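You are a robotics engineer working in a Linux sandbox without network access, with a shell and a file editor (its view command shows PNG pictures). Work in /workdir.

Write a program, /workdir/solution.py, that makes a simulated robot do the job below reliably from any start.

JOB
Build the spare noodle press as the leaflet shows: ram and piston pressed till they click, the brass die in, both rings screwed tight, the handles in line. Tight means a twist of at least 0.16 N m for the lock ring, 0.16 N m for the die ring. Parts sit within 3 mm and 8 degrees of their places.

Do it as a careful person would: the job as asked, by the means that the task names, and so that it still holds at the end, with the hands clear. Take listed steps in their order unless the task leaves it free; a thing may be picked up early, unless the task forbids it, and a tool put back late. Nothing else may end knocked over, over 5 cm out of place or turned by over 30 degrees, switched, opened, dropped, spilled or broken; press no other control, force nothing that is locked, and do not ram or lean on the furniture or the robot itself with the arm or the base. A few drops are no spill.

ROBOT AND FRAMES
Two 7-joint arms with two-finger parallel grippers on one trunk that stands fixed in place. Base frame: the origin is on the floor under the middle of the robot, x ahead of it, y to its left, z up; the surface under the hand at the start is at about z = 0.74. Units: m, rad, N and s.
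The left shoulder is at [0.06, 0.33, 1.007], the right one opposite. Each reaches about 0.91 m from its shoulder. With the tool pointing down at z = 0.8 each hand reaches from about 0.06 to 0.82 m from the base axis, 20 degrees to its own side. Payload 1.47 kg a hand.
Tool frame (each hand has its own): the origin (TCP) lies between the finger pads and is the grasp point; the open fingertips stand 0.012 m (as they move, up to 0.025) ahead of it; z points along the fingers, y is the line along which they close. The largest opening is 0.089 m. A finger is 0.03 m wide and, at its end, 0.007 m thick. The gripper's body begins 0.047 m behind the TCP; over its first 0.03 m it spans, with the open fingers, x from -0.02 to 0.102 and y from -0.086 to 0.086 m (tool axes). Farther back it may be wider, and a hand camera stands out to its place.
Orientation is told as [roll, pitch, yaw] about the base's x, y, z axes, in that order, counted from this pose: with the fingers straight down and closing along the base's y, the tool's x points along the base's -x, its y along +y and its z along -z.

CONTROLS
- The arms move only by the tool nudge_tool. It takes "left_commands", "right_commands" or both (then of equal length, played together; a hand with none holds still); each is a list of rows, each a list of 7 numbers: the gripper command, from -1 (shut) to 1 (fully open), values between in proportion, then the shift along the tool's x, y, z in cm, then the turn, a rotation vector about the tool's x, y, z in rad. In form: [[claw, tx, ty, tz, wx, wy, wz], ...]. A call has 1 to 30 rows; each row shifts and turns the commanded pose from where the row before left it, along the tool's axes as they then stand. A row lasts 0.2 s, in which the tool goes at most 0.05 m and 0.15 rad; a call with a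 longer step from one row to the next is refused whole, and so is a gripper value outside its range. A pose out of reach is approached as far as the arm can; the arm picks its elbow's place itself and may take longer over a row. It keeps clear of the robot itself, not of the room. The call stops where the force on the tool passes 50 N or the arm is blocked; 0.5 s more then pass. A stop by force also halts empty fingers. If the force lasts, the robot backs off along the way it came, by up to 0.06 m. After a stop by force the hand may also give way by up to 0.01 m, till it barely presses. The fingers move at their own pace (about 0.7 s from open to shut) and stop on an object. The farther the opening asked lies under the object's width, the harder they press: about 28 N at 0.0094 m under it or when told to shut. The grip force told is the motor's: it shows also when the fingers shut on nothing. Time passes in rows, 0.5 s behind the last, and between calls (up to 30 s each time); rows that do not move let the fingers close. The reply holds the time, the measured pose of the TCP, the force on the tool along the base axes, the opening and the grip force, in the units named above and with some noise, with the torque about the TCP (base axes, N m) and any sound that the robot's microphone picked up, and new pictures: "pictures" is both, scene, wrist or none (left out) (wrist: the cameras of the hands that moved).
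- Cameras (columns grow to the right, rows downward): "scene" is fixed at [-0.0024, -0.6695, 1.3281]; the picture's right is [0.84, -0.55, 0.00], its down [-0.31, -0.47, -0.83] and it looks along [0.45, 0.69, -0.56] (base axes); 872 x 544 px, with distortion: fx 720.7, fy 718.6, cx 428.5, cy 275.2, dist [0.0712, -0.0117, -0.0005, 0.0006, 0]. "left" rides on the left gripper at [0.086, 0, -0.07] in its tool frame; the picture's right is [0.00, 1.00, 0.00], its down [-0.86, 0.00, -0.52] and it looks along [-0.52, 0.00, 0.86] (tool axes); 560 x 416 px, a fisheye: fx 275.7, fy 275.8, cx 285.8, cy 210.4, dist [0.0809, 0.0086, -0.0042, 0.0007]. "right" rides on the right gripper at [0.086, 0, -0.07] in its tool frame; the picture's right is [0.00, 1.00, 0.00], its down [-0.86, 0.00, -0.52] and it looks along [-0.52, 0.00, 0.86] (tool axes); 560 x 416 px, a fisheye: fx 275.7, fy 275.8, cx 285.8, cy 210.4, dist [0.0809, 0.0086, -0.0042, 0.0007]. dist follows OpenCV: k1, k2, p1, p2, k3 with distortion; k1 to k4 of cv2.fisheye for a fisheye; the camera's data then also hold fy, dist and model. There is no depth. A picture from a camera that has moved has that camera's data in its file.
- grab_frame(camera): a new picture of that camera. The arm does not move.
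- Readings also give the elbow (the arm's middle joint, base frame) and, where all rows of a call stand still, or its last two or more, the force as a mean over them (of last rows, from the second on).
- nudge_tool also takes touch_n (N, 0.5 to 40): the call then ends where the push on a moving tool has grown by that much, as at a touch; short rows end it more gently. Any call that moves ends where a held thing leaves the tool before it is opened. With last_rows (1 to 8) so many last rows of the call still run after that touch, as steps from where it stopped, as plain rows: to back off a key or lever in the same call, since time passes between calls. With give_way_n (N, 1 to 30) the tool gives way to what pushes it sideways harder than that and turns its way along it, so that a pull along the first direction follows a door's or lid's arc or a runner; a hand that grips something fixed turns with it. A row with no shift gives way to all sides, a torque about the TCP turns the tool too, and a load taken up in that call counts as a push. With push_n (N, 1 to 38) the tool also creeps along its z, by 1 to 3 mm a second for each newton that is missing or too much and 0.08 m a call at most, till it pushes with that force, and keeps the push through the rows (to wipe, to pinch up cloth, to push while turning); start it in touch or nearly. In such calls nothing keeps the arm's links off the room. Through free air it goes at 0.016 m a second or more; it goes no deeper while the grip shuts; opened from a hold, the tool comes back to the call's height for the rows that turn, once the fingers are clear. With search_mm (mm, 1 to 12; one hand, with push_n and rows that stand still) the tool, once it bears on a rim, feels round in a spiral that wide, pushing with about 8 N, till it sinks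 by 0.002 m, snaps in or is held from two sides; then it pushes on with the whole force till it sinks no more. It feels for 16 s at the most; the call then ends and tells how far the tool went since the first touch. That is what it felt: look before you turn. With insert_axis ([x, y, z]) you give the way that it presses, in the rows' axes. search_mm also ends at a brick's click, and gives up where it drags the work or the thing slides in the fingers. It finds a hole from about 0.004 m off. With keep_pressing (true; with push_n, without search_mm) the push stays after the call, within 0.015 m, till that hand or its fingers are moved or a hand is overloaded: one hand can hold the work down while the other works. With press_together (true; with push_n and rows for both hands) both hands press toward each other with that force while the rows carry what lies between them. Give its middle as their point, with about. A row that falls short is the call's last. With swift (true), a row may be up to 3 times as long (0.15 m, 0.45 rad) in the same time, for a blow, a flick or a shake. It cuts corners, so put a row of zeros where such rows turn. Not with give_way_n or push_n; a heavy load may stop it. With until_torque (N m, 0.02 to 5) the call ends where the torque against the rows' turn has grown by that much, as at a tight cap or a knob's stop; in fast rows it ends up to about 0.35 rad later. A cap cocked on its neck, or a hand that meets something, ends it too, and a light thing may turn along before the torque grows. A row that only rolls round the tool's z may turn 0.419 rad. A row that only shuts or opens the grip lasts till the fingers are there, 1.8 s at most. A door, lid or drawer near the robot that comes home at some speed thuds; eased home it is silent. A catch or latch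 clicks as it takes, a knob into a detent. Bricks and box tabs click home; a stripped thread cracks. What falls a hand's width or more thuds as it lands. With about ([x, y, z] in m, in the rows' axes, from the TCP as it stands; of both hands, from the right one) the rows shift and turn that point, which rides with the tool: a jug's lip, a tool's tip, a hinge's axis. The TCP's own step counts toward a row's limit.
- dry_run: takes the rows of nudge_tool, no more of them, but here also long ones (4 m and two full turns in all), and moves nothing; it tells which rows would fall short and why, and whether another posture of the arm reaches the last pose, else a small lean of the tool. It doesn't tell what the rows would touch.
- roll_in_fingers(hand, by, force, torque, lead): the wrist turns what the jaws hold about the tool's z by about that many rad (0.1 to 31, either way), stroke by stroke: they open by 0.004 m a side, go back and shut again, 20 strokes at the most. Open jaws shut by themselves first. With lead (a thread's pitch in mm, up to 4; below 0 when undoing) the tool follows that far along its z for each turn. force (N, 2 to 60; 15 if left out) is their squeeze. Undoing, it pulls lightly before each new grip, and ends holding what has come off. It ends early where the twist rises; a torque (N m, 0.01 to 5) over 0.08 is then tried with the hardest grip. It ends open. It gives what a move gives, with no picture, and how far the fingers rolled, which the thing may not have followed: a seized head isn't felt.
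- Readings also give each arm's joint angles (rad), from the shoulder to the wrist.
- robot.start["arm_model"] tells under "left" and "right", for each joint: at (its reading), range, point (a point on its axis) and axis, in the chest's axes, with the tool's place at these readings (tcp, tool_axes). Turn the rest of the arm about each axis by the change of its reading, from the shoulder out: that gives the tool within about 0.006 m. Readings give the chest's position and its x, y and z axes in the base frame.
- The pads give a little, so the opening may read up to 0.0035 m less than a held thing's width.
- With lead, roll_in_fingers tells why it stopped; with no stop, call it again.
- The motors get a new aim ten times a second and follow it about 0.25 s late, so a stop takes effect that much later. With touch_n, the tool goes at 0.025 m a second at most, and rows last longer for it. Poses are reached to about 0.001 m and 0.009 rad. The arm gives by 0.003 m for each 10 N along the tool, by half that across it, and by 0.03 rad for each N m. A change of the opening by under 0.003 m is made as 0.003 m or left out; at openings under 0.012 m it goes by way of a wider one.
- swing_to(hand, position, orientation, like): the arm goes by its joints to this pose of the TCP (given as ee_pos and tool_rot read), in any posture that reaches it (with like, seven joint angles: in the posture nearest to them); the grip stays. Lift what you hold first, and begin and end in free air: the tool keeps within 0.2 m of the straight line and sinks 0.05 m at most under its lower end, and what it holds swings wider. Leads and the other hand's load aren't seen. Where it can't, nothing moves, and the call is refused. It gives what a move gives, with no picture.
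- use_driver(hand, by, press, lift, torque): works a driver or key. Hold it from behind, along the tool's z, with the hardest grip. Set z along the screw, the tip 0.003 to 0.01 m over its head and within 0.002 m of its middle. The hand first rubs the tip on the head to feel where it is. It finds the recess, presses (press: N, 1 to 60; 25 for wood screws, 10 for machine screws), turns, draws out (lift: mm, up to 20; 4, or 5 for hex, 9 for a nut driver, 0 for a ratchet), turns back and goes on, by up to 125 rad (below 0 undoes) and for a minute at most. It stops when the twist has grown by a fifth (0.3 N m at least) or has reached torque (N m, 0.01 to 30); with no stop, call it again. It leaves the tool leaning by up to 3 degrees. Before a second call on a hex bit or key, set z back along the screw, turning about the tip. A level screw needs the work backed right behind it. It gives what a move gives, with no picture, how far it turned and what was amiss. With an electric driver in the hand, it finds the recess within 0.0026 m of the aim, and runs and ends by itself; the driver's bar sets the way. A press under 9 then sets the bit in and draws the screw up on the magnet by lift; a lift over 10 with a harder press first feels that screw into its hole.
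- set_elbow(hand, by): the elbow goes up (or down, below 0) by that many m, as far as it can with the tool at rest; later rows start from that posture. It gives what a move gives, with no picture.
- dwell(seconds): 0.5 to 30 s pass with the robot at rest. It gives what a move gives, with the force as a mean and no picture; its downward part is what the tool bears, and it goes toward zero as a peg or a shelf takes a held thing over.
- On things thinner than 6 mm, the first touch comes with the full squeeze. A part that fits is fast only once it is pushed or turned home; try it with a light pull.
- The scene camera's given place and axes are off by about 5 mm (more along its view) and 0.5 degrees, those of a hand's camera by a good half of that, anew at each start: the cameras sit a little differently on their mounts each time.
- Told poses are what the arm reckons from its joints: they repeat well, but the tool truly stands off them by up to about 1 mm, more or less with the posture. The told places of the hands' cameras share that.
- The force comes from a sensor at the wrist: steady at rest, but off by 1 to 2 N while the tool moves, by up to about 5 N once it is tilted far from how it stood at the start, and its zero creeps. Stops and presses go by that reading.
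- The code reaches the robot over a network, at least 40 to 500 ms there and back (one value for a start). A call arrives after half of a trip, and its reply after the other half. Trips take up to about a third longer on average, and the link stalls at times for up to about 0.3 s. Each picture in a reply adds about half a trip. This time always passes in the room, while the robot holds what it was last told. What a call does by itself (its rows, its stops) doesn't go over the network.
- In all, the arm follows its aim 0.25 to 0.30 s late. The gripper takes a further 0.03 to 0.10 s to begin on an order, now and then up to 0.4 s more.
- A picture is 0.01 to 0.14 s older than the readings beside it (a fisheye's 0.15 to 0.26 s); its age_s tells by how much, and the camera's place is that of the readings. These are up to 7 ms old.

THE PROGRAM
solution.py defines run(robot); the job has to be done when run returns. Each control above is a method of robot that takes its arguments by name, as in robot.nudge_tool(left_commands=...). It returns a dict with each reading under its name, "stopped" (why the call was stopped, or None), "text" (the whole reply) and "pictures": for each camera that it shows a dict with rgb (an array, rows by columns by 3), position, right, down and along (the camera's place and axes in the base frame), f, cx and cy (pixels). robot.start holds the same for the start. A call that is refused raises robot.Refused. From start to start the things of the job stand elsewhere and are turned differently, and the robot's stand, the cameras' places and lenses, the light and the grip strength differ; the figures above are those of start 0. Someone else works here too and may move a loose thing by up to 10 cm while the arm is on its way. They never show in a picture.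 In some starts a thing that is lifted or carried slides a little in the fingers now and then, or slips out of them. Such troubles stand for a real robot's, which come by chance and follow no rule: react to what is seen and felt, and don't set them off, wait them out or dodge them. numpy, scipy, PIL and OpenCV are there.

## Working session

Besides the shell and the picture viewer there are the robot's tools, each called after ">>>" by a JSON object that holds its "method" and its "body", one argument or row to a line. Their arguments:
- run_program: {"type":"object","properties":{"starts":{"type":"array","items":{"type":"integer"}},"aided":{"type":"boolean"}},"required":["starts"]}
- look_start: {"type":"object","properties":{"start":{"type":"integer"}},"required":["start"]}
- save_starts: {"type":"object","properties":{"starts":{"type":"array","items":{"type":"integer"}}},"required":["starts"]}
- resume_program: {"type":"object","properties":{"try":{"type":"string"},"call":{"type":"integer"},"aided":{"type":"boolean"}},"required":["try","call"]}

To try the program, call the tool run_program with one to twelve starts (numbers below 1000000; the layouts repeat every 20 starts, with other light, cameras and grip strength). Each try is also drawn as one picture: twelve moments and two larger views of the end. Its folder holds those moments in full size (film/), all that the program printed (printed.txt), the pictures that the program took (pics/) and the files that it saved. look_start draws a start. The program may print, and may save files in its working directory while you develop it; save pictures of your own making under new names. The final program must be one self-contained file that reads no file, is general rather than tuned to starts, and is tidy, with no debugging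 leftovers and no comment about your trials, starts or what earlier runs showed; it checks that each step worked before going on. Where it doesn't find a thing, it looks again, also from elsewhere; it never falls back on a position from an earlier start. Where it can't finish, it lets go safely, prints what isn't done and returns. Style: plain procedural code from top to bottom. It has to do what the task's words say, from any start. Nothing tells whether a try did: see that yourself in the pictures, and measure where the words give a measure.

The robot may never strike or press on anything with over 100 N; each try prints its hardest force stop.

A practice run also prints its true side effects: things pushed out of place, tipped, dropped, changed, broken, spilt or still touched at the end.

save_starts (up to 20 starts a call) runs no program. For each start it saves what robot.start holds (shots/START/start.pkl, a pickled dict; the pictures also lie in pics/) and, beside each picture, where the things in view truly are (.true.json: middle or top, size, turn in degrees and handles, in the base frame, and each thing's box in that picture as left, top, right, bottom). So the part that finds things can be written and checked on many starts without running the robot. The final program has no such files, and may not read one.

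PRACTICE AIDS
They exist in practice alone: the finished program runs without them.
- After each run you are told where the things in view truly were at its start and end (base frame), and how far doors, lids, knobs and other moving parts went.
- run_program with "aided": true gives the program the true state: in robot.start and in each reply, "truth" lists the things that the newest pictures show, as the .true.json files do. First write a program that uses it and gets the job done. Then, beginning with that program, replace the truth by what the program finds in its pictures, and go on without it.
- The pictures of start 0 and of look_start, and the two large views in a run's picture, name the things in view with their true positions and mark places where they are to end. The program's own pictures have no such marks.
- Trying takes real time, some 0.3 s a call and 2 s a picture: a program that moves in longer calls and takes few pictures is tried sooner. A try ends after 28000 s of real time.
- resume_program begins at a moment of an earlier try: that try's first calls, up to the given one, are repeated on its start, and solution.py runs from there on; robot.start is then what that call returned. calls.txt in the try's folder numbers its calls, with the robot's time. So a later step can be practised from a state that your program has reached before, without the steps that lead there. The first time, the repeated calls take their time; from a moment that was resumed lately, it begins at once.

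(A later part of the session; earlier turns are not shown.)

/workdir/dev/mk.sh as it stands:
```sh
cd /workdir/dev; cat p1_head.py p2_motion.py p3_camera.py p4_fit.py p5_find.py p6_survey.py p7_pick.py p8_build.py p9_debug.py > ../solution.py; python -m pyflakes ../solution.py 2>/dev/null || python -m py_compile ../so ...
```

```bash
cd /workdir/runs; grep -n -B8 -A25 "met t 270" 028_start84/log.txt | cut -c1-260; ls 028_start84; tail -30 028_start84/printed.txt
```

```text
106-  track piston edges 0.56 moved [ 0.044 -0.363  0.   ] err (array([-0.5, -0. ,  0. ]), 0)
107-  press yaw -0.4
108-   lower barrel foot 0.0177 t 259.1 r [0.5, -0.0192, 0.8596] F [-0.1, 0.1, 0.3] T [-0.03, -0.02, -0.01] gap 0.0381 27.5 q [ 0.4  0.4  0.2  1.9 -0.1  0.9  0.7] stopped in row 29 (right hand): the force on the tool changed by as mu 
109-look 40 add_part barrel right t 262.1 cpu 16
110-  seated barrel edges 0.51 colour 0.97 off 0.3
111-plan dark right merit 0.010 room 0.025 stretch 0.427 twist 0.87 lean 0.00 roll 0.00 open 0.088
112-look 41 pick_up dark right t 266.5 cpu 16
113-  track dark edges 0.57 moved [ 0.696 -0.26   0.   ] err (array([-0.1, -1.1,  0. ]), 0)
114:   met t 270.4 r [0.3613, -0.0274, 0.7711] F [0.6, -0.1, 1.7] T [-0.02, 0.12, 0.0] gap 0.0885 0.7 q [ 0.5  0.2  0.3  2.4 -0.2  0.5 -0.8] stopped in row 10 (right hand): the force on the tool changed by as mu 
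115-PRINT Mishap: the fingers met something near the dark handle
116-TROUBLE the fingers met something near the dark handle 270.4 ([0.319, -0.086, 0.749], 0)
117-look 42 tour  right t 278.6 cpu 16
118-look 43 tour  right t 282.6 cpu 16
119-look 44 tour  right t 285.5 cpu 16
120-look 45 tour  right t 288.6 cpu 16
121-look 46 tour  left t 298.1 cpu 16
122-look 47 tour  left t 301.1 cpu 16
123-look 48 tour  left t 305.1 cpu 16
124-look 49 tour  left t 308.1 cpu 16
125-  find pale [(1.63, [0.5, -0.02, 0.749], 1), (0.0, [0.241, -0.302, 0.749], 1), (0.0, [0.235, -0.601, 0.749], 1)]
126-  find dark [(2.09, [0.32, -0.086, 0.749], 1), (0.0, [0.406, 0.242, 0.749], 1)]
127-  find lock [(2.16, [0.337, -0.308, 0.748], 1), (0.0, [0.328, -0.297, 0.764], 0)]
128-  find cap [(2.17, [0.606, -0.017, 0.751], 1), (1.67, [0.609, -0.016, 0.751], -1), (1.4, [0.611, -0.017, 0.764], 0)]
129-  find sleeve [(2.13, [0.546, -0.417, 0.759], 1), (1.61, [0.543, -0.414, 0.763], 0), (0.0, [0.736, 0.002, 0.759], 1)]
130-  find die [(2.15, [0.622, -0.289, 0.747], 1), (1.85, [0.622, -0.289, 0.747], -1), (1.39, [0.62, -0.281, 0.759], 0)]
131-plan dark right merit 0.011 room 0.057 stretch 0.357 twist 0.95 lean 0.00 roll 0.00 open 0.088
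132-look 50 pick_up dark right t 321.9 cpu 21
133-  track dark edges 0.57 moved [-0.334  0.667  0.   ] err (array([ 0.5, -0.8,  0. ]), 0)
134-look 51 pick_up dark right t 326.4 cpu 21
135-  track dark edges 0.52 moved [ 0.396 -0.085  0.   ] err (array([ 0.3, -1.2,  0. ]), 0)
136-look 52 pick_up dark right t 329.1 cpu 21
137-  held dark err (array([ 0.3, -1.2, -0. ]), 0)
138-   gripped t 329.1 r [0.3197, -0.0854, 0.7648] F [0.1, -0.3, 0.0] T [0.08, 0.03, 0.02] gap 0.0661 27.4 q [-0.1  0.1  0.8  2.7 -0.2  0.4 -0.8]  
139-look 53 put_on dark right t 333.3 cpu 21
calls.txt
cams.pkl
data.pkl
film
film.png
log.txt
map0.png
map1.png
pics
printed.txt
solution.py
TROUBLE rim ram 0.0162
TROUBLE the fingers met something near the dark handle 270.4 ([0.319, -0.086, 0.749], 0)
The noodle press is built.
```

```bash
cd /workdir/dev; sh mk.sh
```

```text
1508 ../solution.py
```

>>> {"method": "run_program", "body": {
  "starts": [77,78,79,80,81,82,86,87,88,89,91,92],
  "aided": true
}}

```text
start 77: the program ran to its end; ended at 558 s after 244 calls; force stops 0; side effects: none; picture: runs/029_start77/film.png
truly, at the start (base frame, m): pale wooden handle middle [0.479, -0.053, 0.749], turned -17.0 degrees; pipe barrel middle [0.556, -0.194, 0.792], turned 156.0 degrees; dark wooden handle middle [0.288, 0.165, 0.749], turned -89.0 degrees; ribbed sleeve middle [0.621, -0.286, 0.759], turned -26.0 degrees; brass noodle die middle [0.48, 0.081, 0.747], turned 36.0 degrees; wooden ram middle [0.669, -0.059, 0.754], turned 167.0 degrees; piston head middle [0.471, 0.242, 0.748], turned 25.0 degrees; lock ring middle [0.363, -0.218, 0.748], turned 136.0 degrees; die ring middle [0.591, 0.119, 0.751], turned -154.0 degrees; leaflet middle [0.817, -0.034, 0.873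], turned -92.0 degrees; slotted ribbon die middle [0.39, -0.32, 0.747], turned -60.0 degrees
truly, at the end (base frame, m): pale wooden handle middle [0.48, -0.059, 0.749], turned -21.0 degrees; pipe barrel middle [0.48, -0.058, 0.81], turned -105.0 degrees; dark wooden handle middle [0.481, -0.058, 0.773], turned -21.0 degrees; ribbed sleeve middle [0.481, -0.058, 0.801], turned -36.0 degrees; brass noodle die middle [0.48, -0.058, 0.863], turned 30.0 degrees; lock ring middle [0.48, -0.058, 0.828], turned -141.0 degrees; die ring middle [0.48, -0.058, 0.863], turned -175.0 degrees; pink mesh rack middle [0.385, -0.515, 0.75], turned -90.0 degrees; slotted ribbon die middle [0.39, -0.32, 0.747], turned -60.0 degrees; bamboo spacer middle [0.33, -0.7, 0.757], turned -90.0 degrees; pink mesh rack middle [0.585, -0.585, 0.75], turned -70.0 degrees
The noodle press is built.

start 78: the program ran to its end; ended at 621 s after 252 calls; force stops 0; side effects: none; picture: runs/029_start78/film.png
truly, at the start (base frame, m): pale wooden handle middle [0.41, -0.088, 0.749], turned -13.0 degrees; pipe barrel middle [0.542, -0.333, 0.792], turned -123.0 degrees; dark wooden handle middle [0.375, 0.085, 0.749], turned -176.0 degrees; ribbed sleeve middle [0.361, -0.204, 0.759], turned 2.0 degrees; brass noodle die middle [0.337, -0.282, 0.747], turned -163.0 degrees; wooden ram middle [0.657, 0.149, 0.754], turned 96.0 degrees; piston head middle [0.58, 0.08, 0.748], turned 44.0 degrees; lock ring middle [0.52, -0.217, 0.748], turned 122.0 degrees; die ring middle [0.602, 0.264, 0.751], turned -28.0 degrees; slotted ribbon die middle [0.34, -0.37, 0.747], turned -60.0 degrees; leaflet middle [0.746, -0.15, 0.873], turned -96.0 degrees
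truly, at the end (base frame, m): pale wooden handle middle [0.412, -0.09, 0.749], turned -14.0 degrees; pipe barrel middle [0.412, -0.09, 0.81], turned 130.0 degrees; dark wooden handle middle [0.412, -0.089, 0.773], turned 167.0 degrees; ribbed sleeve middle [0.411, -0.089, 0.801], turned 1.0 degrees; brass noodle die middle [0.412, -0.09, 0.863], turned -162.0 degrees; lock ring middle [0.412, -0.09, 0.828], turned -2.0 degrees; die ring middle [0.412, -0.09, 0.863], turned -42.0 degrees; slotted ribbon die middle [0.34, -0.37, 0.747], turned -60.0 degrees; pink mesh rack middle [0.335, -0.565, 0.75], turned -90.0 degrees; pink mesh rack middle [0.535, -0.635, 0.75], turned -70.0 degrees; bamboo spacer middle [0.28, -0.75, 0.757], turned -90.0 degrees
The noodle press is built.

start 79: the program ran to its end; ended at 765 s after 292 calls; force stops 0; side effects: none; picture: runs/029_start79/film.png
truly, at the start (base frame, m): pale wooden handle middle [0.411, -0.227, 0.749], turned 89.0 degrees; pipe barrel middle [0.603, -0.329, 0.792], turned -83.0 degrees; dark wooden handle middle [0.411, 0.076, 0.749], turned -83.0 degrees; ribbed sleeve middle [0.321, -0.25, 0.759], turned 122.0 degrees; brass noodle die middle [0.526, -0.282, 0.747], turned 159.0 degrees; wooden ram middle [0.542, -0.151, 0.754], turned 43.0 degrees; piston head middle [0.325, -0.118, 0.748], turned -139.0 degrees; lock ring middle [0.547, -0.429, 0.748], turned 125.0 degrees; die ring middle [0.634, 0.071, 0.751], turned -110.0 degrees; slotted ribbon die middle [0.39, -0.47, 0.747], turned -60.0 degrees
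truly, at the end (base frame, m): pale wooden handle middle [0.522, 0.0, 0.749], turned 59.0 degrees; pipe barrel middle [0.521, -0.001, 0.81], turned -53.0 degrees; dark wooden handle middle [0.521, 0.0, 0.773], turned -121.0 degrees; ribbed sleeve middle [0.521, -0.001, 0.801], turned 117.0 degrees; brass noodle die middle [0.521, -0.001, 0.863], turned 158.0 degrees; lock ring middle [0.521, -0.001, 0.828], turned 137.0 degrees; die ring middle [0.521, -0.001, 0.863], turned -123.0 degrees; slotted ribbon die middle [0.39, -0.47, 0.747], turned -60.0 degrees; pink mesh rack middle [0.385, -0.665, 0.75], turned -90.0 degrees
TROUBLE the pale handle is not where it was 112.1 ([0.542, -0.151, 0.754], 90)
The noodle press is built.

start 80: the program ran to its end; ended at 620 s after 250 calls; force stops 0; side effects: none; picture: runs/029_start80/film.png
truly, at the start (base frame, m): pale wooden handle middle [0.356, -0.057, 0.749], turned 173.0 degrees; pipe barrel middle [0.383, -0.202, 0.792], turned -29.0 degrees; dark wooden handle middle [0.255, 0.147, 0.749], turned 98.0 degrees; ribbed sleeve middle [0.562, -0.142, 0.759], turned -156.0 degrees; brass noodle die middle [0.268, -0.254, 0.747], turned -145.0 degrees; wooden ram middle [0.48, 0.257, 0.754], turned -130.0 degrees; piston head middle [0.569, 0.254, 0.748], turned -175.0 degrees; lock ring middle [0.554, -0.021, 0.748], turned -175.0 degrees; die ring middle [0.447, 0.066, 0.751], turned 157.0 degrees; slotted ribbon die middle [0.34, -0.32, 0.747], turned -60.0 degrees; leaflet middle [0.735, 0.068, 0.873], turned -93.0 degrees
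truly, at the end (base frame, m): pale wooden handle middle [0.358, -0.058, 0.749], turned 169.0 degrees; pipe barrel middle [0.357, -0.058, 0.81], turned 68.0 degrees; dark wooden handle middle [0.357, -0.058, 0.773], turned 170.0 degrees; ribbed sleeve middle [0.357, -0.058, 0.801], turned -154.0 degrees; brass noodle die middle [0.358, -0.057, 0.863], turned -146.0 degrees; lock ring middle [0.357, -0.058, 0.828], turned -77.0 degrees; die ring middle [0.357, -0.058, 0.863], turned 146.0 degrees; pink mesh rack middle [0.335, -0.515, 0.75], turned -90.0 degrees; slotted ribbon die middle [0.34, -0.32, 0.747], turned -60.0 degrees; bamboo spacer middle [0.28, -0.7, 0.757], turned -90.0 degrees; pink mesh rack middle [0.535, -0.585, 0.75], turned -70.0 degrees; tower foot middle [0.43, -0.8, 0.796], turned -90.0 degrees
truly, parts that move: light switch rocker turns from -7 (shut) to 7 (open) degrees: 7 at the start, 7 to 7 on the way, 7 at the end
The noodle press is built.

start 81: the program ran to its end; ended at 690 s after 287 calls; force stops 0; side effects: none; picture: runs/029_start81/film.png
truly, at the start (base frame, m): pale wooden handle middle [0.527, -0.168, 0.749], turned 164.0 degrees; pipe barrel middle [0.574, 0.09, 0.792], turned -123.0 degrees; dark wooden handle middle [0.448, 0.072, 0.749], turned 92.0 degrees; ribbed sleeve middle [0.611, -0.288, 0.759], turned -161.0 degrees; brass noodle die middle [0.53, -0.298, 0.747], turned 145.0 degrees; wooden ram middle [0.367, 0.278, 0.754], turned -157.0 degrees; piston head middle [0.619, 0.294, 0.748], turned -43.0 degrees; lock ring middle [0.316, -0.139, 0.748], turned -122.0 degrees; die ring middle [0.476, 0.304, 0.751], turned -13.0 degrees; slotted ribbon die middle [0.39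, -0.32, 0.747], turned -60.0 degrees; leaflet middle [0.808, -0.087, 0.873], turned -86.0 degrees
truly, at the end (base frame, m): pale wooden handle middle [0.321, 0.04, 0.749], turned -74.0 degrees; pipe barrel middle [0.322, 0.04, 0.81], turned 126.0 degrees; dark wooden handle middle [0.322, 0.039, 0.773], turned 106.0 degrees; ribbed sleeve middle [0.322, 0.04, 0.801], turned -163.0 degrees; brass noodle die middle [0.322, 0.04, 0.863], turned 147.0 degrees; lock ring middle [0.322, 0.04, 0.828], turned 110.0 degrees; die ring middle [0.322, 0.04, 0.863], turned -24.0 degrees; pink mesh rack middle [0.385, -0.515, 0.75], turned -90.0 degrees; slotted ribbon die middle [0.39, -0.32, 0.747], turned -60.0 degrees; bamboo spacer middle [0.33, -0.7, 0.757], turned -90.0 degrees; pink mesh rack middle [0.585, -0.585, 0.75], turned -70.0 degrees
truly, parts that move: light switch rocker turns from -7 (shut) to 7 (open) degrees: 7 at the start, 7 to 7 on the way, 7 at the end
TROUBLE the fingers met something near the pale handle 102.6 ([0.367, 0.278, 0.754], 90)
TROUBLE refused {'hand': 'left', 'position': [0.28206368042660224, 0.18571809554371219, 0.8534276496897968], 'orientation': [2.220
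The noodle press is built.

start 82: the program ran to its end; ended at 676 s after 295 calls; force stops 0; side effects: none; picture: runs/029_start82/film.png
truly, at the start (base frame, m): pale wooden handle middle [0.461, 0.082, 0.749], turned 166.0 degrees; pipe barrel middle [0.431, -0.102, 0.792], turned 18.0 degrees; dark wooden handle middle [0.322, 0.317, 0.749], turned -111.0 degrees; ribbed sleeve middle [0.567, -0.104, 0.759], turned -82.0 degrees; brass noodle die middle [0.557, -0.368, 0.747], turned 37.0 degrees; wooden ram middle [0.51, 0.308, 0.754], turned 116.0 degrees; piston head middle [0.602, 0.221, 0.748], turned 162.0 degrees; lock ring middle [0.297, -0.039, 0.748], turned 151.0 degrees; die ring middle [0.624, 0.292, 0.751], turned -8.0 degrees; slotted ribbon die middle [0.34, -0.27, 0.747], turned -60.0 degrees; leaflet middle [0.764, -0.014, 0.873], turned -93.0 degrees
truly, at the end (base frame, m): pale wooden handle middle [0.462, 0.08, 0.749], turned 164.0 degrees; pipe barrel middle [0.462, 0.08, 0.81], turned -70.0 degrees; dark wooden handle middle [0.462, 0.08, 0.773], turned 164.0 degrees; ribbed sleeve middle [0.461, 0.08, 0.801], turned -88.0 degrees; brass noodle die middle [0.462, 0.08, 0.863], turned 33.0 degrees; lock ring middle [0.462, 0.08, 0.828], turned 52.0 degrees; die ring middle [0.462, 0.08, 0.863], turned -30.0 degrees; pink mesh rack middle [0.335, -0.465, 0.75], turned -90.0 degrees; bamboo spacer middle [0.28, -0.65, 0.757], turned -90.0 degrees; slotted ribbon die middle [0.34, -0.27, 0.747], turned -60.0 degrees; pink mesh rack middle [0.535, -0.535, 0.75], turned -70.0 degrees; tower foot middle [0.43, -0.75, 0.796], turned -90.0 degrees
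TROUBLE the ram is not where it was 121.3 ([0.576, 0.384, 0.754], 90)
The noodle press is built.

start 86: the program ran to its end; ended at 623 s after 269 calls; force stops 0; side effects: none; picture: runs/029_start86/film.png
truly, at the start (base frame, m): pale wooden handle middle [0.53, 0.03, 0.749], turned -90.0 degrees; pipe barrel middle [0.682, 0.147, 0.792], turned 30.0 degrees; dark wooden handle middle [0.399, 0.221, 0.749], turned 112.0 degrees; ribbed sleeve middle [0.554, -0.171, 0.759], turned 150.0 degrees; brass noodle die middle [0.678, -0.187, 0.747], turned -92.0 degrees; wooden ram middle [0.773, 0.206, 0.754], turned -1.0 degrees; piston head middle [0.444, 0.004, 0.748], turned 52.0 degrees; lock ring middle [0.624, -0.093, 0.748], turned 176.0 degrees; die ring middle [0.618, 0.015, 0.751], turned 148.0 degrees; slotted ribbon die middle [0.44, -0.27, 0.747], turned -60.0 degrees; pink mesh rack middle [0.435, -0.465, 0.75], turned -90.0 degrees
truly, at the end (base frame, m): pale wooden handle middle [0.533, 0.031, 0.749], turned -93.0 degrees; pipe barrel middle [0.532, 0.03, 0.81], turned 179.0 degrees; dark wooden handle middle [0.533, 0.03, 0.773], turned 87.0 degrees; ribbed sleeve middle [0.532, 0.03, 0.801], turned 147.0 degrees; brass noodle die middle [0.532, 0.03, 0.863], turned -93.0 degrees; lock ring middle [0.532, 0.03, 0.828], turned -48.0 degrees; die ring middle [0.532, 0.03, 0.863], turned 135.0 degrees; pink mesh rack middle [0.435, -0.465, 0.75], turned -90.0 degrees; bamboo spacer middle [0.38, -0.65, 0.757], turned -90.0 degrees; slotted ribbon die middle [0.44, -0.27, 0.747], turned -60.0 degrees; pink mesh rack middle [0.635, -0.535, 0.75], turned -70.0 degrees; tower foot middle [0.53, -0.75, 0.796], turned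 -90.0 degrees
TROUBLE rim cap 0.1290
TROUBLE rim cap 0.1289
The noodle press is built.

start 87: the program ran to its end; ended at 772 s after 347 calls; force stops 0; side effects: none; picture: runs/029_start87/film.png
truly, at the start (base frame, m): pale wooden handle middle [0.349, -0.159, 0.749], turned 176.0 degrees; pipe barrel middle [0.53, -0.161, 0.792], turned 161.0 degrees; dark wooden handle middle [0.583, 0.043, 0.749], turned -80.0 degrees; ribbed sleeve middle [0.269, -0.25, 0.759], turned 6.0 degrees; brass noodle die middle [0.48, -0.419, 0.747], turned 56.0 degrees; wooden ram middle [0.641, 0.251, 0.754], turned -45.0 degrees; piston head middle [0.466, 0.066, 0.748], turned -173.0 degrees; lock ring middle [0.543, -0.293, 0.748], turned -124.0 degrees; die ring middle [0.386, 0.268, 0.751], turned -95.0 degrees; slotted ribbon die middle [0.34, -0.37, 0.747], turned -60.0 degrees; leaflet middle [0.772, -0.066, 0.873], turned -87.0 degrees; pink mesh rack middle [0.335, -0.565, 0.75], turned -90.0 degrees; pink mesh rack middle [0.535, -0.635, 0.75], turned -70.0 degrees
truly, at the end (base frame, m): pale wooden handle middle [0.354, -0.16, 0.749], turned 176.0 degrees; pipe barrel middle [0.353, -0.16, 0.81], turned 62.0 degrees; dark wooden handle middle [0.354, -0.16, 0.773], turned -4.0 degrees; ribbed sleeve middle [0.353, -0.16, 0.801], turned 0.0 degrees; brass noodle die middle [0.353, -0.16, 0.864], turned 52.0 degrees; lock ring middle [0.353, -0.16, 0.828], turned -26.0 degrees; die ring middle [0.353, -0.16, 0.863], turned -171.0 degrees; slotted ribbon die middle [0.34, -0.37, 0.747], turned -60.0 degrees; pink mesh rack middle [0.335, -0.565, 0.75], turned -90.0 degrees; pink mesh rack middle [0.535, -0.635, 0.75], turned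 -70.0 degrees; bamboo spacer middle [0.28, -0.75, 0.757], turned -90.0 degrees
truly, parts that move: light switch rocker turns from -7 (shut) to 7 (open) degrees: 7 at the start, 7 to 7 on the way, 7 at the end
TROUBLE the barrel was lost as it was lifted 217.2 ([0.544, -0.079, 0.764], 92)
TROUBLE the dark handle was lost over the press 367.4 ([0.357, -0.127, 0.89], 0)
The noodle press is built.

start 88: the program ran to its end; ended at 1521 s after 764 calls; force stops 0; side effects: none; picture: runs/029_start88/film.png
truly, at the start (base frame, m): pale wooden handle middle [0.46, -0.066, 0.749], turned 84.0 degrees; pipe barrel middle [0.553, -0.332, 0.792], turned 44.0 degrees; dark wooden handle middle [0.3, -0.027, 0.749], turned 95.0 degrees; ribbed sleeve middle [0.384, -0.322, 0.759], turned 122.0 degrees; brass noodle die middle [0.464, -0.38, 0.747], turned 125.0 degrees; wooden ram middle [0.564, -0.156, 0.754], turned 30.0 degrees; piston head middle [0.496, 0.164, 0.748], turned 69.0 degrees; lock ring middle [0.297, -0.26, 0.748], turned -47.0 degrees; die ring middle [0.408, 0.137, 0.751], turned 166.0 degrees; leaflet middle [0.734, -0.11, 0.873], turned -93.0 degrees; slotted ribbon die middle [0.34, -0.47, 0.747], turned -60.0 degrees
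truly, at the end (base frame, m): pale wooden handle middle [0.46, -0.067, 0.749], turned 84.0 degrees; pipe barrel middle [0.46, -0.068, 0.81], turned 141.0 degrees; dark wooden handle middle [0.46, -0.068, 0.773], turned 84.0 degrees; ribbed sleeve middle [0.46, -0.068, 0.801], turned 114.0 degrees; brass noodle die middle [0.46, -0.067, 0.864], turned 26.0 degrees; lock ring middle [0.46, -0.068, 0.828], turned 37.0 degrees; die ring middle [0.46, -0.068, 0.869], turned 162.0 degrees; slotted ribbon die middle [0.34, -0.47, 0.747], turned -60.0 degrees; pink mesh rack middle [0.335, -0.665, 0.75], turned -90.0 degrees; pink mesh rack middle [0.535, -0.735, 0.75], turned -70.0 degrees
truly, parts that move: door turns from 0 (shut) to 100 (open) degrees: 0 at the start, 0 to 0 on the way, 0 at the end
TROUBLE the dark handle was lost as it was lifted 255.0 ([0.299, -0.027, 0.749], 0)
TROUBLE the fingers met something near the dark handle 318.5 ([0.37, -0.084, 0.749], 0)
TROUBLE cramped dark -0.023 [(0.0, 'lock')]
TROUBLE the right hand did not get on its way: stopped in row 5 (right hand): the held thing left the tool;  606.4 ([0.454, -0.219
TROUBLE missing ['pale']
TROUBLE the fingers missed the brass die 760.2 ([0.456, -0.219, 0.747], 180)
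TROUBLE missing ['pale']
TROUBLE the fingers missed the brass die 909.2 ([0.457, -0.218, 0.747], 180)
TROUBLE missing ['pale']
TROUBLE the brass die is not where it was 1055.7 ([0.456, -0.218, 0.747], 180)
TROUBLE missing ['pale']
TROUBLE the fingers missed the brass die 1208.9 ([0.458, -0.218, 0.748], 180)
TROUBLE missing ['pale']
TROUBLE rim cap 0.1288
TROUBLE rim cap 0.1300
TROUBLE the right hand did not get on its way: right hand out of reach, approached as far as the arm can: ro 1480.8 ([0.46, -0.068
TROUBLE the right hand did not get on its way: right hand out of reach, approached as far as the arm can: ro 1488.3 ([0.46, -0.068
TROUBLE the right hand did not get on its way: right hand out of reach, approached as far as the arm can: ro 1492.6 ([0.46, -0.068
TROUBLE the right hand did not get on its way: right hand out of reach, approached as far as the arm can: ro 1496.6 ([0.46, -0.068
TROUBLE the right hand did not get on its way: right hand out of reach, approached as far as the arm can: ro 1500.8 ([0.46, -0.068
TROUBLE the right hand did not get on its way: right hand out of reach, approached as far as the arm can: ro 1504.9 ([0.46, -0.068
TROUBLE the right hand did not get on its way: right hand out of reach, approached as far as the arm can: ro 1509.2 ([0.46, -0.068
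TROUBLE the right hand did not get on its way: right hand out of reach, approached as far as the arm can: ro 1513.2 ([0.46, -0.068
Stopping, as one mishap follows another. Not done: tighten the die ring.

start 89: the program ran to its end; ended at 712 s after 308 calls; force stops 0; side effects: none; picture: runs/029_start89/film.png
truly, at the start (base frame, m): pale wooden handle middle [0.542, -0.238, 0.749], turned 86.0 degrees; pipe barrel middle [0.337, -0.144, 0.792], turned 148.0 degrees; dark wooden handle middle [0.287, 0.133, 0.749], turned 78.0 degrees; ribbed sleeve middle [0.427, -0.398, 0.759], turned 138.0 degrees; brass noodle die middle [0.306, -0.278, 0.747], turned 10.0 degrees; wooden ram middle [0.443, -0.007, 0.754], turned -137.0 degrees; piston head middle [0.461, 0.291, 0.748], turned 83.0 degrees; lock ring middle [0.44, -0.272, 0.748], turned -163.0 degrees; die ring middle [0.56, -0.011, 0.751], turned -129.0 degrees; slotted ribbon die middle [0.34, -0.37, 0.747], turned -60.0 degrees; leaflet middle [0.766, -0.074, 0.873], turned -88.0 degrees; pink mesh rack middle [0.535, -0.635, 0.75], turned -70.0 degrees; pink mesh rack middle [0.335, -0.565, 0.75], turned -90.0 degrees
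truly, at the end (base frame, m): pale wooden handle middle [0.46, 0.105, 0.749], turned 14.0 degrees; pipe barrel middle [0.459, 0.106, 0.81], turned 86.0 degrees; dark wooden handle middle [0.46, 0.106, 0.773], turned -166.0 degrees; ribbed sleeve middle [0.458, 0.106, 0.801], turned 133.0 degrees; brass noodle die middle [0.459, 0.106, 0.863], turned 9.0 degrees; lock ring middle [0.459, 0.106, 0.828], turned 118.0 degrees; die ring middle [0.459, 0.106, 0.863], turned 168.0 degrees; slotted ribbon die middle [0.34, -0.37, 0.747], turned -60.0 degrees; pink mesh rack middle [0.335, -0.565, 0.75], turned -90.0 degrees; pink mesh rack middle [0.535, -0.635, 0.75], turned -70.0 degrees; bamboo spacer middle [0.28, -0.75, 0.757], turned -90.0 degrees
TROUBLE rim piston 0.0941
TROUBLE the piston is no longer well held 216.2 ([0.437, 0.102, 0.892], 17)
The noodle press is built.

start 91: the program ran to its end; ended at 685 s after 307 calls; force stops 0; side effects: none; picture: runs/029_start91/film.png
truly, at the start (base frame, m): pale wooden handle middle [0.558, -0.225, 0.749], turned -9.0 degrees; pipe barrel middle [0.365, -0.252, 0.792], turned -7.0 degrees; dark wooden handle middle [0.357, 0.007, 0.749], turned -92.0 degrees; ribbed sleeve middle [0.453, 0.011, 0.759], turned 23.0 degrees; brass noodle die middle [0.597, -0.107, 0.747], turned 159.0 degrees; wooden ram middle [0.586, 0.167, 0.754], turned -120.0 degrees; piston head middle [0.456, 0.298, 0.748], turned -68.0 degrees; lock ring middle [0.492, -0.117, 0.748], turned 122.0 degrees; die ring middle [0.441, 0.131, 0.751], turned 1.0 degrees; slotted ribbon die middle [0.44, -0.32, 0.747], turned -60.0 degrees; pink mesh rack middle [0.435, -0.515, 0.75], turned -90.0 degrees
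truly, at the end (base frame, m): pale wooden handle middle [0.542, 0.002, 0.749], turned 33.0 degrees; pipe barrel middle [0.541, 0.002, 0.81], turned -73.0 degrees; dark wooden handle middle [0.542, 0.002, 0.773], turned 33.0 degrees; ribbed sleeve middle [0.541, 0.002, 0.801], turned 20.0 degrees; brass noodle die middle [0.542, 0.003, 0.864], turned 163.0 degrees; lock ring middle [0.541, 0.002, 0.828], turned 46.0 degrees; die ring middle [0.541, 0.002, 0.863], turned -7.0 degrees; pink mesh rack middle [0.435, -0.515, 0.75], turned -90.0 degrees; slotted ribbon die middle [0.44, -0.32, 0.747], turned -60.0 degrees; bamboo spacer middle [0.38, -0.7, 0.757], turned -90.0 degrees; pink mesh rack middle [0.635, -0.585, 0.75], turned -70.0 degrees
TROUBLE the left hand did not get on its way: left hand out of reach, approached as far as the arm can: row  264.8 ([0.563, -0.055
The noodle press is built.

start 92: the program ran to its end; ended at 592 s after 257 calls; force stops 0; side effects: none; picture: runs/029_start92/film.png
truly, at the start (base frame, m): pale wooden handle middle [0.529, -0.096, 0.749], turned 4.0 degrees; pipe barrel middle [0.675, -0.464, 0.792], turned 156.0 degrees; dark wooden handle middle [0.34, -0.023, 0.749], turned -87.0 degrees; ribbed sleeve middle [0.474, -0.182, 0.759], turned -3.0 degrees; brass noodle die middle [0.607, -0.297, 0.747], turned -124.0 degrees; wooden ram middle [0.67, 0.18, 0.754], turned -71.0 degrees; piston head middle [0.49, -0.27, 0.748], turned 35.0 degrees; lock ring middle [0.33, -0.279, 0.748], turned 177.0 degrees; die ring middle [0.531, 0.145, 0.751], turned 118.0 degrees; slotted ribbon die middle [0.39, -0.47, 0.747], turned -60.0 degrees
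truly, at the end (base frame, m): pale wooden handle middle [0.481, 0.001, 0.749], turned 104.0 degrees; pipe barrel middle [0.482, 0.001, 0.81], turned -148.0 degrees; dark wooden handle middle [0.482, 0.001, 0.773], turned -75.0 degrees; ribbed sleeve middle [0.482, 0.001, 0.801], turned -4.0 degrees; brass noodle die middle [0.482, 0.002, 0.863], turned -121.0 degrees; lock ring middle [0.482, 0.001, 0.828], turned -143.0 degrees; die ring middle [0.482, 0.001, 0.863], turned 111.0 degrees; slotted ribbon die middle [0.39, -0.47, 0.747], turned -60.0 degrees; pink mesh rack middle [0.385, -0.665, 0.75], turned -90.0 degrees
truly, parts that move: light switch rocker turns from -7 (shut) to 7 (open) degrees: 7 at the start, 7 to 7 on the way, 7 at the end
The noodle press is built.
```

```bash
cd /workdir/runs; grep -n "606.4" 029_start88/log.txt | cut -c1-300; awk 'NR>=225' 029_start88/log.txt | grep -v "^look.*tour" | cut -c1-330 | head -130
```

```text
201:   STOP stopped in row 5 (right hand): the held thing left the tool; the commanded pose is now the measured one t 606.4 r [0.447, -0.1917, 0.8908] F [0.0, -1.2, 0.0] T [0.15, -0.01, -0.02] gap 0.0 20.4 q [ 1.6 -0.3 -1.3  2.4 -0.4  0.9  0.7] stopped in row 5 (right hand): the held thing left the 
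203:TROUBLE the right hand did not get on its way: stopped in row 5 (right hand): the held thing left the tool;  606.4 ([0.454, -0.219, 0.747], 180)
  find dark [(1.32, [0.461, -0.068, 0.773], 1), (0.0, [0.465, -0.008, 0.773], 1), (0.0, [0.448, -0.144, 0.773], 1)]
  find cap [(2.37, [0.407, 0.136, 0.751], 1), (1.85, [0.408, 0.138, 0.751], -1), (1.3, [0.405, 0.138, 0.764], 0)]
  find die [(1.61, [0.455, -0.217, 0.747], 1), (1.6, [0.456, -0.22, 0.747], -1), (1.3, [0.454, -0.218, 0.759], 0)]
plan die right merit 0.008 room 0.018 stretch 0.411 twist 1.55 lean 0.00 roll 0.00 open 0.060
look 104 pick_up die right t 753.5 cpu 24
  track die edges 0.64 moved [-0.819  1.508  0.   ] err (array([ 3.4, -1. ,  0.5]), 180)
look 105 pick_up die right t 758.6 cpu 24
  track die edges 0.47 moved [1.4   2.056 0.   ] err (array([ 5. , -2.9,  0.5]), 180)
   missed t 760.2 r [0.4547, -0.2151, 0.7741] F [-1.5, -1.1, 7.1] T [0.05, -0.1, 0.0] gap 0.03 28.5 q [ 2.  -1.1 -1.7  2.4 -1.3  1.2 -0.7]  
PRINT Mishap: the fingers missed the brass die
TROUBLE the fingers missed the brass die 760.2 ([0.456, -0.219, 0.747], 180)
  find dark [(0.0, [0.462, -0.001, 0.773], 1), (0.0, [0.448, -0.148, 0.773], 1), (0.0, [0.362, 0.227, 0.773], 1)]
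  find cap [(2.39, [0.407, 0.137, 0.751], 1), (1.84, [0.41, 0.138, 0.751], -1), (1.45, [0.406, 0.14, 0.764], 0)]
  find die [(1.56, [0.456, -0.22, 0.747], -1), (1.49, [0.455, -0.217, 0.747], 1), (0.0, [0.45, -0.214, 0.759], 0)]
TROUBLE missing ['pale']
  find dark [(1.32, [0.461, -0.068, 0.773], 1), (0.0, [0.456, -0.009, 0.773], 1), (0.0, [0.45, -0.142, 0.773], 1)]
  find cap [(2.37, [0.407, 0.136, 0.751], 1), (1.81, [0.408, 0.139, 0.751], -1), (1.3, [0.405, 0.137, 0.764], 0)]
  find die [(1.6, [0.455, -0.217, 0.747], 1), (1.59, [0.457, -0.22, 0.747], -1), (1.29, [0.455, -0.217, 0.759], 0)]
plan die right merit 0.008 room 0.019 stretch 0.412 twist 1.55 lean 0.00 roll 0.00 open 0.060
look 132 pick_up die right t 901.7 cpu 29
  track die edges 0.63 moved [-0.55   1.233  0.   ] err (array([3.7, 0.1, 0.5]), 180)
look 133 pick_up die right t 907.1 cpu 29
  track die edges 0.49 moved [0.547 3.158 0.   ] err (array([ 6.6, -1.2,  0.5]), 180)
   missed t 909.2 r [0.4554, -0.2144, 0.7743] F [-0.8, -1.4, 6.5] T [0.1, -0.07, 0.0] gap 0.03 27.3 q [ 2.  -1.1 -1.7  2.4 -1.3  1.1 -0.7]  
PRINT Mishap: the fingers missed the brass die
TROUBLE the fingers missed the brass die 909.2 ([0.457, -0.218, 0.747], 180)
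  find dark [(0.0, [0.463, -0.005, 0.773], 1), (0.0, [0.448, -0.144, 0.773], 1), (0.0, [0.362, 0.227, 0.773], 1)]
  find cap [(2.39, [0.407, 0.137, 0.751], 1), (1.85, [0.41, 0.138, 0.751], -1), (1.38, [0.408, 0.134, 0.764], 0)]
  find die [(1.55, [0.458, -0.219, 0.747], -1), (1.53, [0.456, -0.216, 0.747], 1), (0.0, [0.452, -0.215, 0.759], 0)]
TROUBLE missing ['pale']
  find dark [(1.29, [0.459, -0.065, 0.773], 1), (0.0, [0.456, -0.009, 0.773], 1), (0.0, [0.447, -0.144, 0.773], 1)]
  find cap [(2.36, [0.407, 0.136, 0.751], 1), (1.81, [0.408, 0.139, 0.751], -1), (1.27, [0.406, 0.136, 0.764], 0)]
  find die [(1.59, [0.458, -0.22, 0.747], -1), (1.59, [0.457, -0.216, 0.747], 1), (1.28, [0.456, -0.217, 0.759], 0)]
plan die right merit 0.009 room 0.021 stretch 0.413 twist 1.56 lean 0.00 roll 0.00 open 0.060
look 160 pick_up die right t 1050.5 cpu 33
  track die edges 0.56 moved [-0.777  2.267  0.   ] err (array([ 0.1, -1. ,  0.5]), 180)
look 161 pick_up die right t 1055.7 cpu 33
  track die edges 0.37 moved [-0.115  1.268  0.   ] err (array([ 1.3, -1.3,  0.5]), 180)
PRINT Mishap: the brass die is not where it was
TROUBLE the brass die is not where it was 1055.7 ([0.456, -0.218, 0.747], 180)
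  find dark [(0.0, [0.463, -0.005, 0.773], 1), (0.0, [0.447, -0.148, 0.773], 1), (0.0, [0.362, 0.226, 0.773], 1)]
  find cap [(2.39, [0.407, 0.136, 0.751], 1), (1.84, [0.41, 0.138, 0.751], -1), (1.45, [0.406, 0.139, 0.764], 0)]
  find die [(1.49, [0.457, -0.217, 0.747], -1), (1.49, [0.456, -0.216, 0.747], 1), (0.0, [0.451, -0.214, 0.759], 0)]
TROUBLE missing ['pale']
  find dark [(1.31, [0.461, -0.068, 0.773], 1), (0.0, [0.458, -0.011, 0.773], 1), (0.0, [0.449, -0.141, 0.773], 1)]
  find cap [(2.35, [0.407, 0.137, 0.751], 1), (1.83, [0.408, 0.139, 0.751], -1), (1.26, [0.406, 0.137, 0.764], 0)]
  find die [(1.6, [0.457, -0.217, 0.747], 1), (1.58, [0.458, -0.219, 0.747], -1), (1.26, [0.456, -0.215, 0.759], 0)]
plan die right merit 0.008 room 0.018 stretch 0.413 twist 1.55 lean 0.00 roll 0.00 open 0.060
look 188 pick_up die right t 1201.6 cpu 38
  track die edges 0.63 moved [-0.622  1.779  0.   ] err (array([ 3. , -1.3,  0.5]), 180)
look 189 pick_up die right t 1206.8 cpu 38
  track die edges 0.46 moved [-0.603  3.249  0.   ] err (array([ 6.3, -1.5,  0.5]), 180)
   missed t 1208.9 r [0.457, -0.2141, 0.7743] F [-1.7, -1.3, 5.8] T [0.13, -0.25, -0.02] gap 0.03 27.0 q [ 2.  -1.1 -1.7  2.3 -1.3  1.2 -0.7]  
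PRINT Mishap: the fingers missed the brass die
TROUBLE the fingers missed the brass die 1208.9 ([0.458, -0.218, 0.748], 180)
  find dark [(0.0, [0.463, -0.005, 0.773], 1), (0.0, [0.447, -0.148, 0.773], 1), (0.0, [0.361, 0.226, 0.773], 1)]
  find cap [(2.39, [0.407, 0.137, 0.751], 1), (1.83, [0.41, 0.138, 0.751], -1), (1.42, [0.405, 0.141, 0.764], 0)]
  find die [(1.55, [0.458, -0.218, 0.747], -1), (1.54, [0.458, -0.216, 0.747], 1), (0.0, [0.452, -0.213, 0.759], 0)]
TROUBLE missing ['pale']
  find dark [(1.29, [0.459, -0.066, 0.773], 1), (0.0, [0.458, -0.01, 0.773], 1), (0.0, [0.45, -0.14, 0.773], 1)]
  find cap [(2.36, [0.407, 0.136, 0.751], 1), (1.85, [0.408, 0.138, 0.751], -1), (1.25, [0.406, 0.137, 0.764], 0)]
  find die [(1.62, [0.46, -0.219, 0.747], -1), (1.6, [0.458, -0.216, 0.747], 1), (1.27, [0.457, -0.216, 0.759], 0)]
plan die right merit 0.009 room 0.022 stretch 0.415 twist 1.82 lean 0.00 roll 0.00 open 0.060
look 216 pick_up die right t 1351.9 cpu 43
  track die edges 0.55 moved [-0.698  0.247  0.   ] err (array([-1. , -0.8,  0.5]), 180)
look 217 pick_up die right t 1357.1 cpu 43
  track die edges 0.55 moved [-1.116  2.11   0.   ] err (array([ 1.4, -0.9,  0.5]), 180)
look 218 pick_up die right t 1360.2 cpu 43
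  held die err (array([ 1.6, -1.6,  0.5]), 180)
   gripped t 1360.2 r [0.4595, -0.2184, 0.7713] F [-1.3, -1.1, -0.1] T [0.16, -0.18, -0.01] gap 0.0372 27.3 q [ 2.  -1.2 -1.7  2.3 -1.4  1.2 -1. ]  
   across t 1371.7 r [0.4196, -0.02, 0.9991] F [-2.7, -0.8, -2.4] T [0.16, 0.01, -0.39] gap 0.0372 27.7 q [ 1.9 -1.6 -1.6  2.6  0.   0.2  1.5]  
   across t 1382.3 l [0.4194, 0.091, 0.9696] F [0.2, 0.1, 0.7] T [0.16, -0.01, 0.05] gap 0.062 0.1 q [ 1.6 -1.6 -1.7  2.6 -0.   0.4 -0.1]  
look 219 hand_over die left t 1383.3 cpu 44
  offered edges 0.74 [-0.295 -2.402  0.024] err (array([ 1.2,  2.9, -0.8]), 90)
   taken t 1388.8 l [0.4198, 0.0286, 0.9709] F [0.0, 0.1, 0.6] T [0.16, -0.06, 0.05] gap 0.0377 27.8 q [ 1.9 -1.6 -1.7  2.6 -0.   0.2 -0.1]  
   down again t 1395.1 r [0.4001, -0.24, 1.0198] F [-1.3, -1.4, -0.2] T [0.2, -0.17, -0.01] gap 0.0573 0.1 q [ 1.5 -0.8 -0.9  2.3 -0.6  1.5  1.5]  
   down again t 1405.7 l [0.3998, 0.2404, 1.0206] F [-0.2, -0.4, -0.9] T [0.11, -0.08, -0.01] gap 0.0377 27.2 q [ 0.9 -0.5 -0.5  2.3 -0.3  1.3  1.1]  
look 220 hand_over die left t 1406.7 cpu 44
  taken edges 0.79 err (array([-1.9,  0.1, -0.6]), 0)
look 221 put_on die left t 1411.9 cpu 44
  load die edges 0.77 side 0.0 [-0.003  0.005  0.005] [-0.  0.  0.] err (array([-1.9,  0.2, -0.8]), 1)
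  track barrel edges 0.65 moved [ 0.076 -1.559  0.   ] err (array([-0.6,  0.2,  0. ]), 0)
  press yaw -0.1
   lower die foot 0.1156 t 1415.5 l [0.4601, -0.0675, 0.8851] F [-0.2, -0.5, 0.3] T [0.09, -0.03, 0.0] gap 0.0377 27.6 q [ 1.1  0.4 -0.4  1.8  0.2  1.   1.3] stopped in row 6 (left hand): the force on the tool changed by as much 
look 222 add_part die left t 1419.0 cpu 44
  seated die edges 0.69 colour 0.94 off 0.6
plan cap left merit 0.010 room 0.050 stretch 0.398 twist 0.51 lean 0.00 roll 0.00 open 0.070
look 223 pick_up cap left t 1423.6 cpu 44
  track cap edges 0.73 moved [0.227 0.702 0.   ] err (array([-0.6,  0.1,  0. ]), 0)
look 224 pick_up cap left t 1428.8 cpu 44
  track cap edges 0.71 moved [-0.361 -0.107  0.   ] err (array([-1., -0.,  0.]), 0)
look 225 pick_up cap left t 1432.0 cpu 44
  held cap err (array([-1. ,  0.5, -0. ]), 0)
   gripped t 1432.0 l [0.4076, 0.1374, 0.7702] F [-0.1, -0.4, 0.5] T [0.08, -0.07, -0.01] gap 0.0472 27.9 q [ 1.   0.2 -0.4  2.5  0.2  0.5  0.4]  
look 226 put_on cap left t 1437.8 cpu 44
  load cap edges 0.67 side 4.5 [-1.196  0.099 -5.423] [-0.001 -0.024 -0.001] err (array([-0.4, -0.4, -6.7]), 0)
  SLID cap err (array([-1.4, -0.5, -1.3]), 0)
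  track die edges 0.68 moved [0.996 0.345 0.   ] err (array([-0.6,  0.1,  0.5]), 0)
  press yaw -0.1
   lower cap foot 0.1289 t 1442.1 l [0.4613, -0.067, 0.8937] F [-0.4, -0.7, 0.4] T [0.12, -0.02, -0.01] gap 0.0472 27.9 q [ 1.1  0.4 -0.4  1.8  0.1  1.   0.6] stopped in row 6 (left hand): the force on the tool changed by as much 
   lower cap foot 0.1293 t 1443.4 l [0.4617, -0.067, 0.8941] F [-0.6, -0.4, 0.4] T [0.1, -0.04, 0.0] gap 0.0472 27.4 q [ 1.1  0.4 -0.4  1.8  0.1  1.   0.6] stopped in row 2 (left hand): the force on the tool changed by as much 
   lower cap foot 0.1288 t 1444.7 l [0.4613, -0.0673, 0.8936] F [-0.6, -0.2, 0.8] T [0.08, -0.03, 0.0] gap 0.0472 27.4 q [ 1.1  0.4 -0.3  1.8  0.1  1.   0.6] stopped in row 3 (left hand): the force on the tool changed by as much 
TROUBLE rim cap 0.1288
look 227 put_on cap left t 1449.7 cpu 44
  load cap edges 0.68 side 0.0 [ 0.006  0.006 -0.008] [-0.    -0.    -0.001] err (array([-1.9, -0.5, -0.9]), 1)
  track die edges 0.68 moved [-0.226 -0.58   0.   ] err (array([-0.8, -0.5,  0.5]), 0)
  press yaw 0.1
   lower cap foot 0.1305 t 1452.9 l [0.4635, -0.0673, 0.8953] F [-0.2, -0.3, 0.6] T [0.09, -0.07, -0.01] gap 0.0472 28.0 q [ 1.1  0.4 -0.3  1.8  0.1  1.   0.6] stopped in row 5 (left hand): the force on the tool changed by as much 
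   lower cap foot 0.1305 t 1454.2 l [0.4636, -0.0674, 0.8953] F [0.3, -0.1, 0.6] T [0.07, 0.01, -0.02] gap 0.0472 27.4 q [ 1.1  0.4 -0.3  1.8  0.1  1.   0.6] stopped in row 2 (left hand): the force on the tool changed by as much 
   lower cap foot 0.1300 t 1455.5 l [0.4633, -0.0673, 0.8948] F [0.1, -0.7, 0.2] T [0.12, -0.03, 0.0] gap 0.0472 27.3 q [ 1.1  0.4 -0.3  1.8  0.1  1.   0.6] stopped in row 3 (left hand): the force on the tool changed by as much 
TROUBLE rim cap 0.1300
look 228 put_on cap left t 1460.5 cpu 44
  load cap edges 0.69 side 0.1 [ 0.084  0.1   -0.505] [ 0.001 -0.047 -0.   ] err (array([-2.2, -0.1, -0.6]), 1)
  track die edges 0.67 moved [-0.002 -0.003  0.   ] err (array([-0.8, -0.5,  0.5]), 0)
  press yaw 0.1
   lower cap foot 0.1173 t 1465.4 l [0.4601, -0.0675, 0.8821] F [-0.2, -0.6, 0.8] T [0.09, -0.1, -0.01] gap 0.0472 27.2 q [ 1.1  0.4 -0.3  1.8  0.1  0.9  0.6] stopped in row 8 (left hand): the force on the tool changed by as much 
look 229 add_part cap left t 1469.1 cpu 44
  seated cap edges 0.70 colour 0.93 off 0.9
   STOP right hand out of reach, approached as far as the arm can: row 23 (row 23: joint 2, 7 at its end (1 is at the shoulder); t 1480.8 r [0.4329, -0.2377, 1.0206] F [-1.5, -1.2, -0.7] T [0.2, -0.23, -0.05] gap 0.07 0.0 q [ 2.3 -2.  -0.6  2.3 -1.4  2.2 -3.1]  right hand out of reach, approached as far as the arm can: row 23 (r
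PRINT Mishap: the right hand did not get on its way: right hand out of reach, approached as far as the arm can: row 23 (row 23: joint 2, 7 at its end (1 is at the shoulder); short by 0.005 m and 0.052 rad)
TROUBLE the right hand did not get on its way: right hand out of reach, approached as far as the arm can: ro 1480.8 ([0.46, -0.068, 0.869], 0)
   STOP right hand out of reach, approached as far as the arm can: row 14 (row 14: joint 1 at its end (1 is at the shoulder); sh t 1488.3 r [0.5709, -0.0212, 1.1028] F [-0.8, -1.9, -0.9] T [0.24, -0.15, 0.01] gap 0.0888 0.1 q [ 3.1 -1.  -1.4  0.9 -1.2  2.  -1.9]  right hand out of reach, approached as far as the arm can: row 14 
PRINT Mishap: the right hand did not get on its way: right hand out of reach, approached as far as the arm can: row 14 (row 14: joint 1 at its end (1 is at the shoulder); short by 0.004 m and 0.017 rad)
TROUBLE the right hand did not get on its way: right hand out of reach, approached as far as the arm can: ro 1488.3 ([0.46, -0.068, 0.869], 0)
   STOP right hand out of reach, approached as far as the arm can: row 1 (row 1: joint 1 at its end (1 is at the shoulder); shor t 1491.5 r [0.5699, -0.0201, 1.1099] F [-1.1, -1.2, -0.3] T [0.17, -0.17, 0.01] gap 0.0888 0.0 q [ 3.1 -0.9 -1.7  0.9 -1.   1.9 -1.9]  right hand out of reach, approached as far as the arm can: row 1 (
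   STOP right hand out of reach, approached as far as the arm can: row 1 (row 1: joint 1 at its end (1 is at the shoulder); shor t 1492.6 r [0.5708, -0.0203, 1.11] F [-1.1, -1.4, -0.2] T [0.19, -0.18, 0.01] gap 0.0888 0.1 q [ 3.1 -0.8 -1.7  1.  -1.   1.9 -1.9]  right hand out of reach, approached as far as the arm can: row 1 (ro
PRINT Mishap: the right hand did not get on its way: right hand out of reach, approached as far as the arm can: row 1 (row 1: joint 1 at its end (1 is at the shoulder); short by 0.011 m and 0.035 rad)
TROUBLE the right hand did not get on its way: right hand out of reach, approached as far as the arm can: ro 1492.6 ([0.46, -0.068, 0.869], 0)
   STOP right hand out of reach, approached as far as the arm can: row 1 (row 1: joint 1 at its end (1 is at the shoulder); shor t 1495.6 r [0.5702, -0.0214, 1.1122] F [-1.2, -1.3, -0.5] T [0.18, -0.2, 0.0] gap 0.0888 0.0 q [ 3.1 -0.8 -1.6  1.  -1.   1.9 -1.9]  right hand out of reach, approached as far as the arm can: row 1 (ro
   STOP right hand out of reach, approached as far as the arm can: row 1 (row 1: joint 1 at its end (1 is at the shoulder); shor t 1496.6 r [0.5713, -0.0211, 1.1119] F [-1.1, -1.5, -0.6] T [0.22, -0.19, 0.0] gap 0.0888 0.1 q [ 3.1 -0.9 -1.6  0.9 -1.   1.9 -1.9]  right hand out of reach, approached as far as the arm can: row 1 (r
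```

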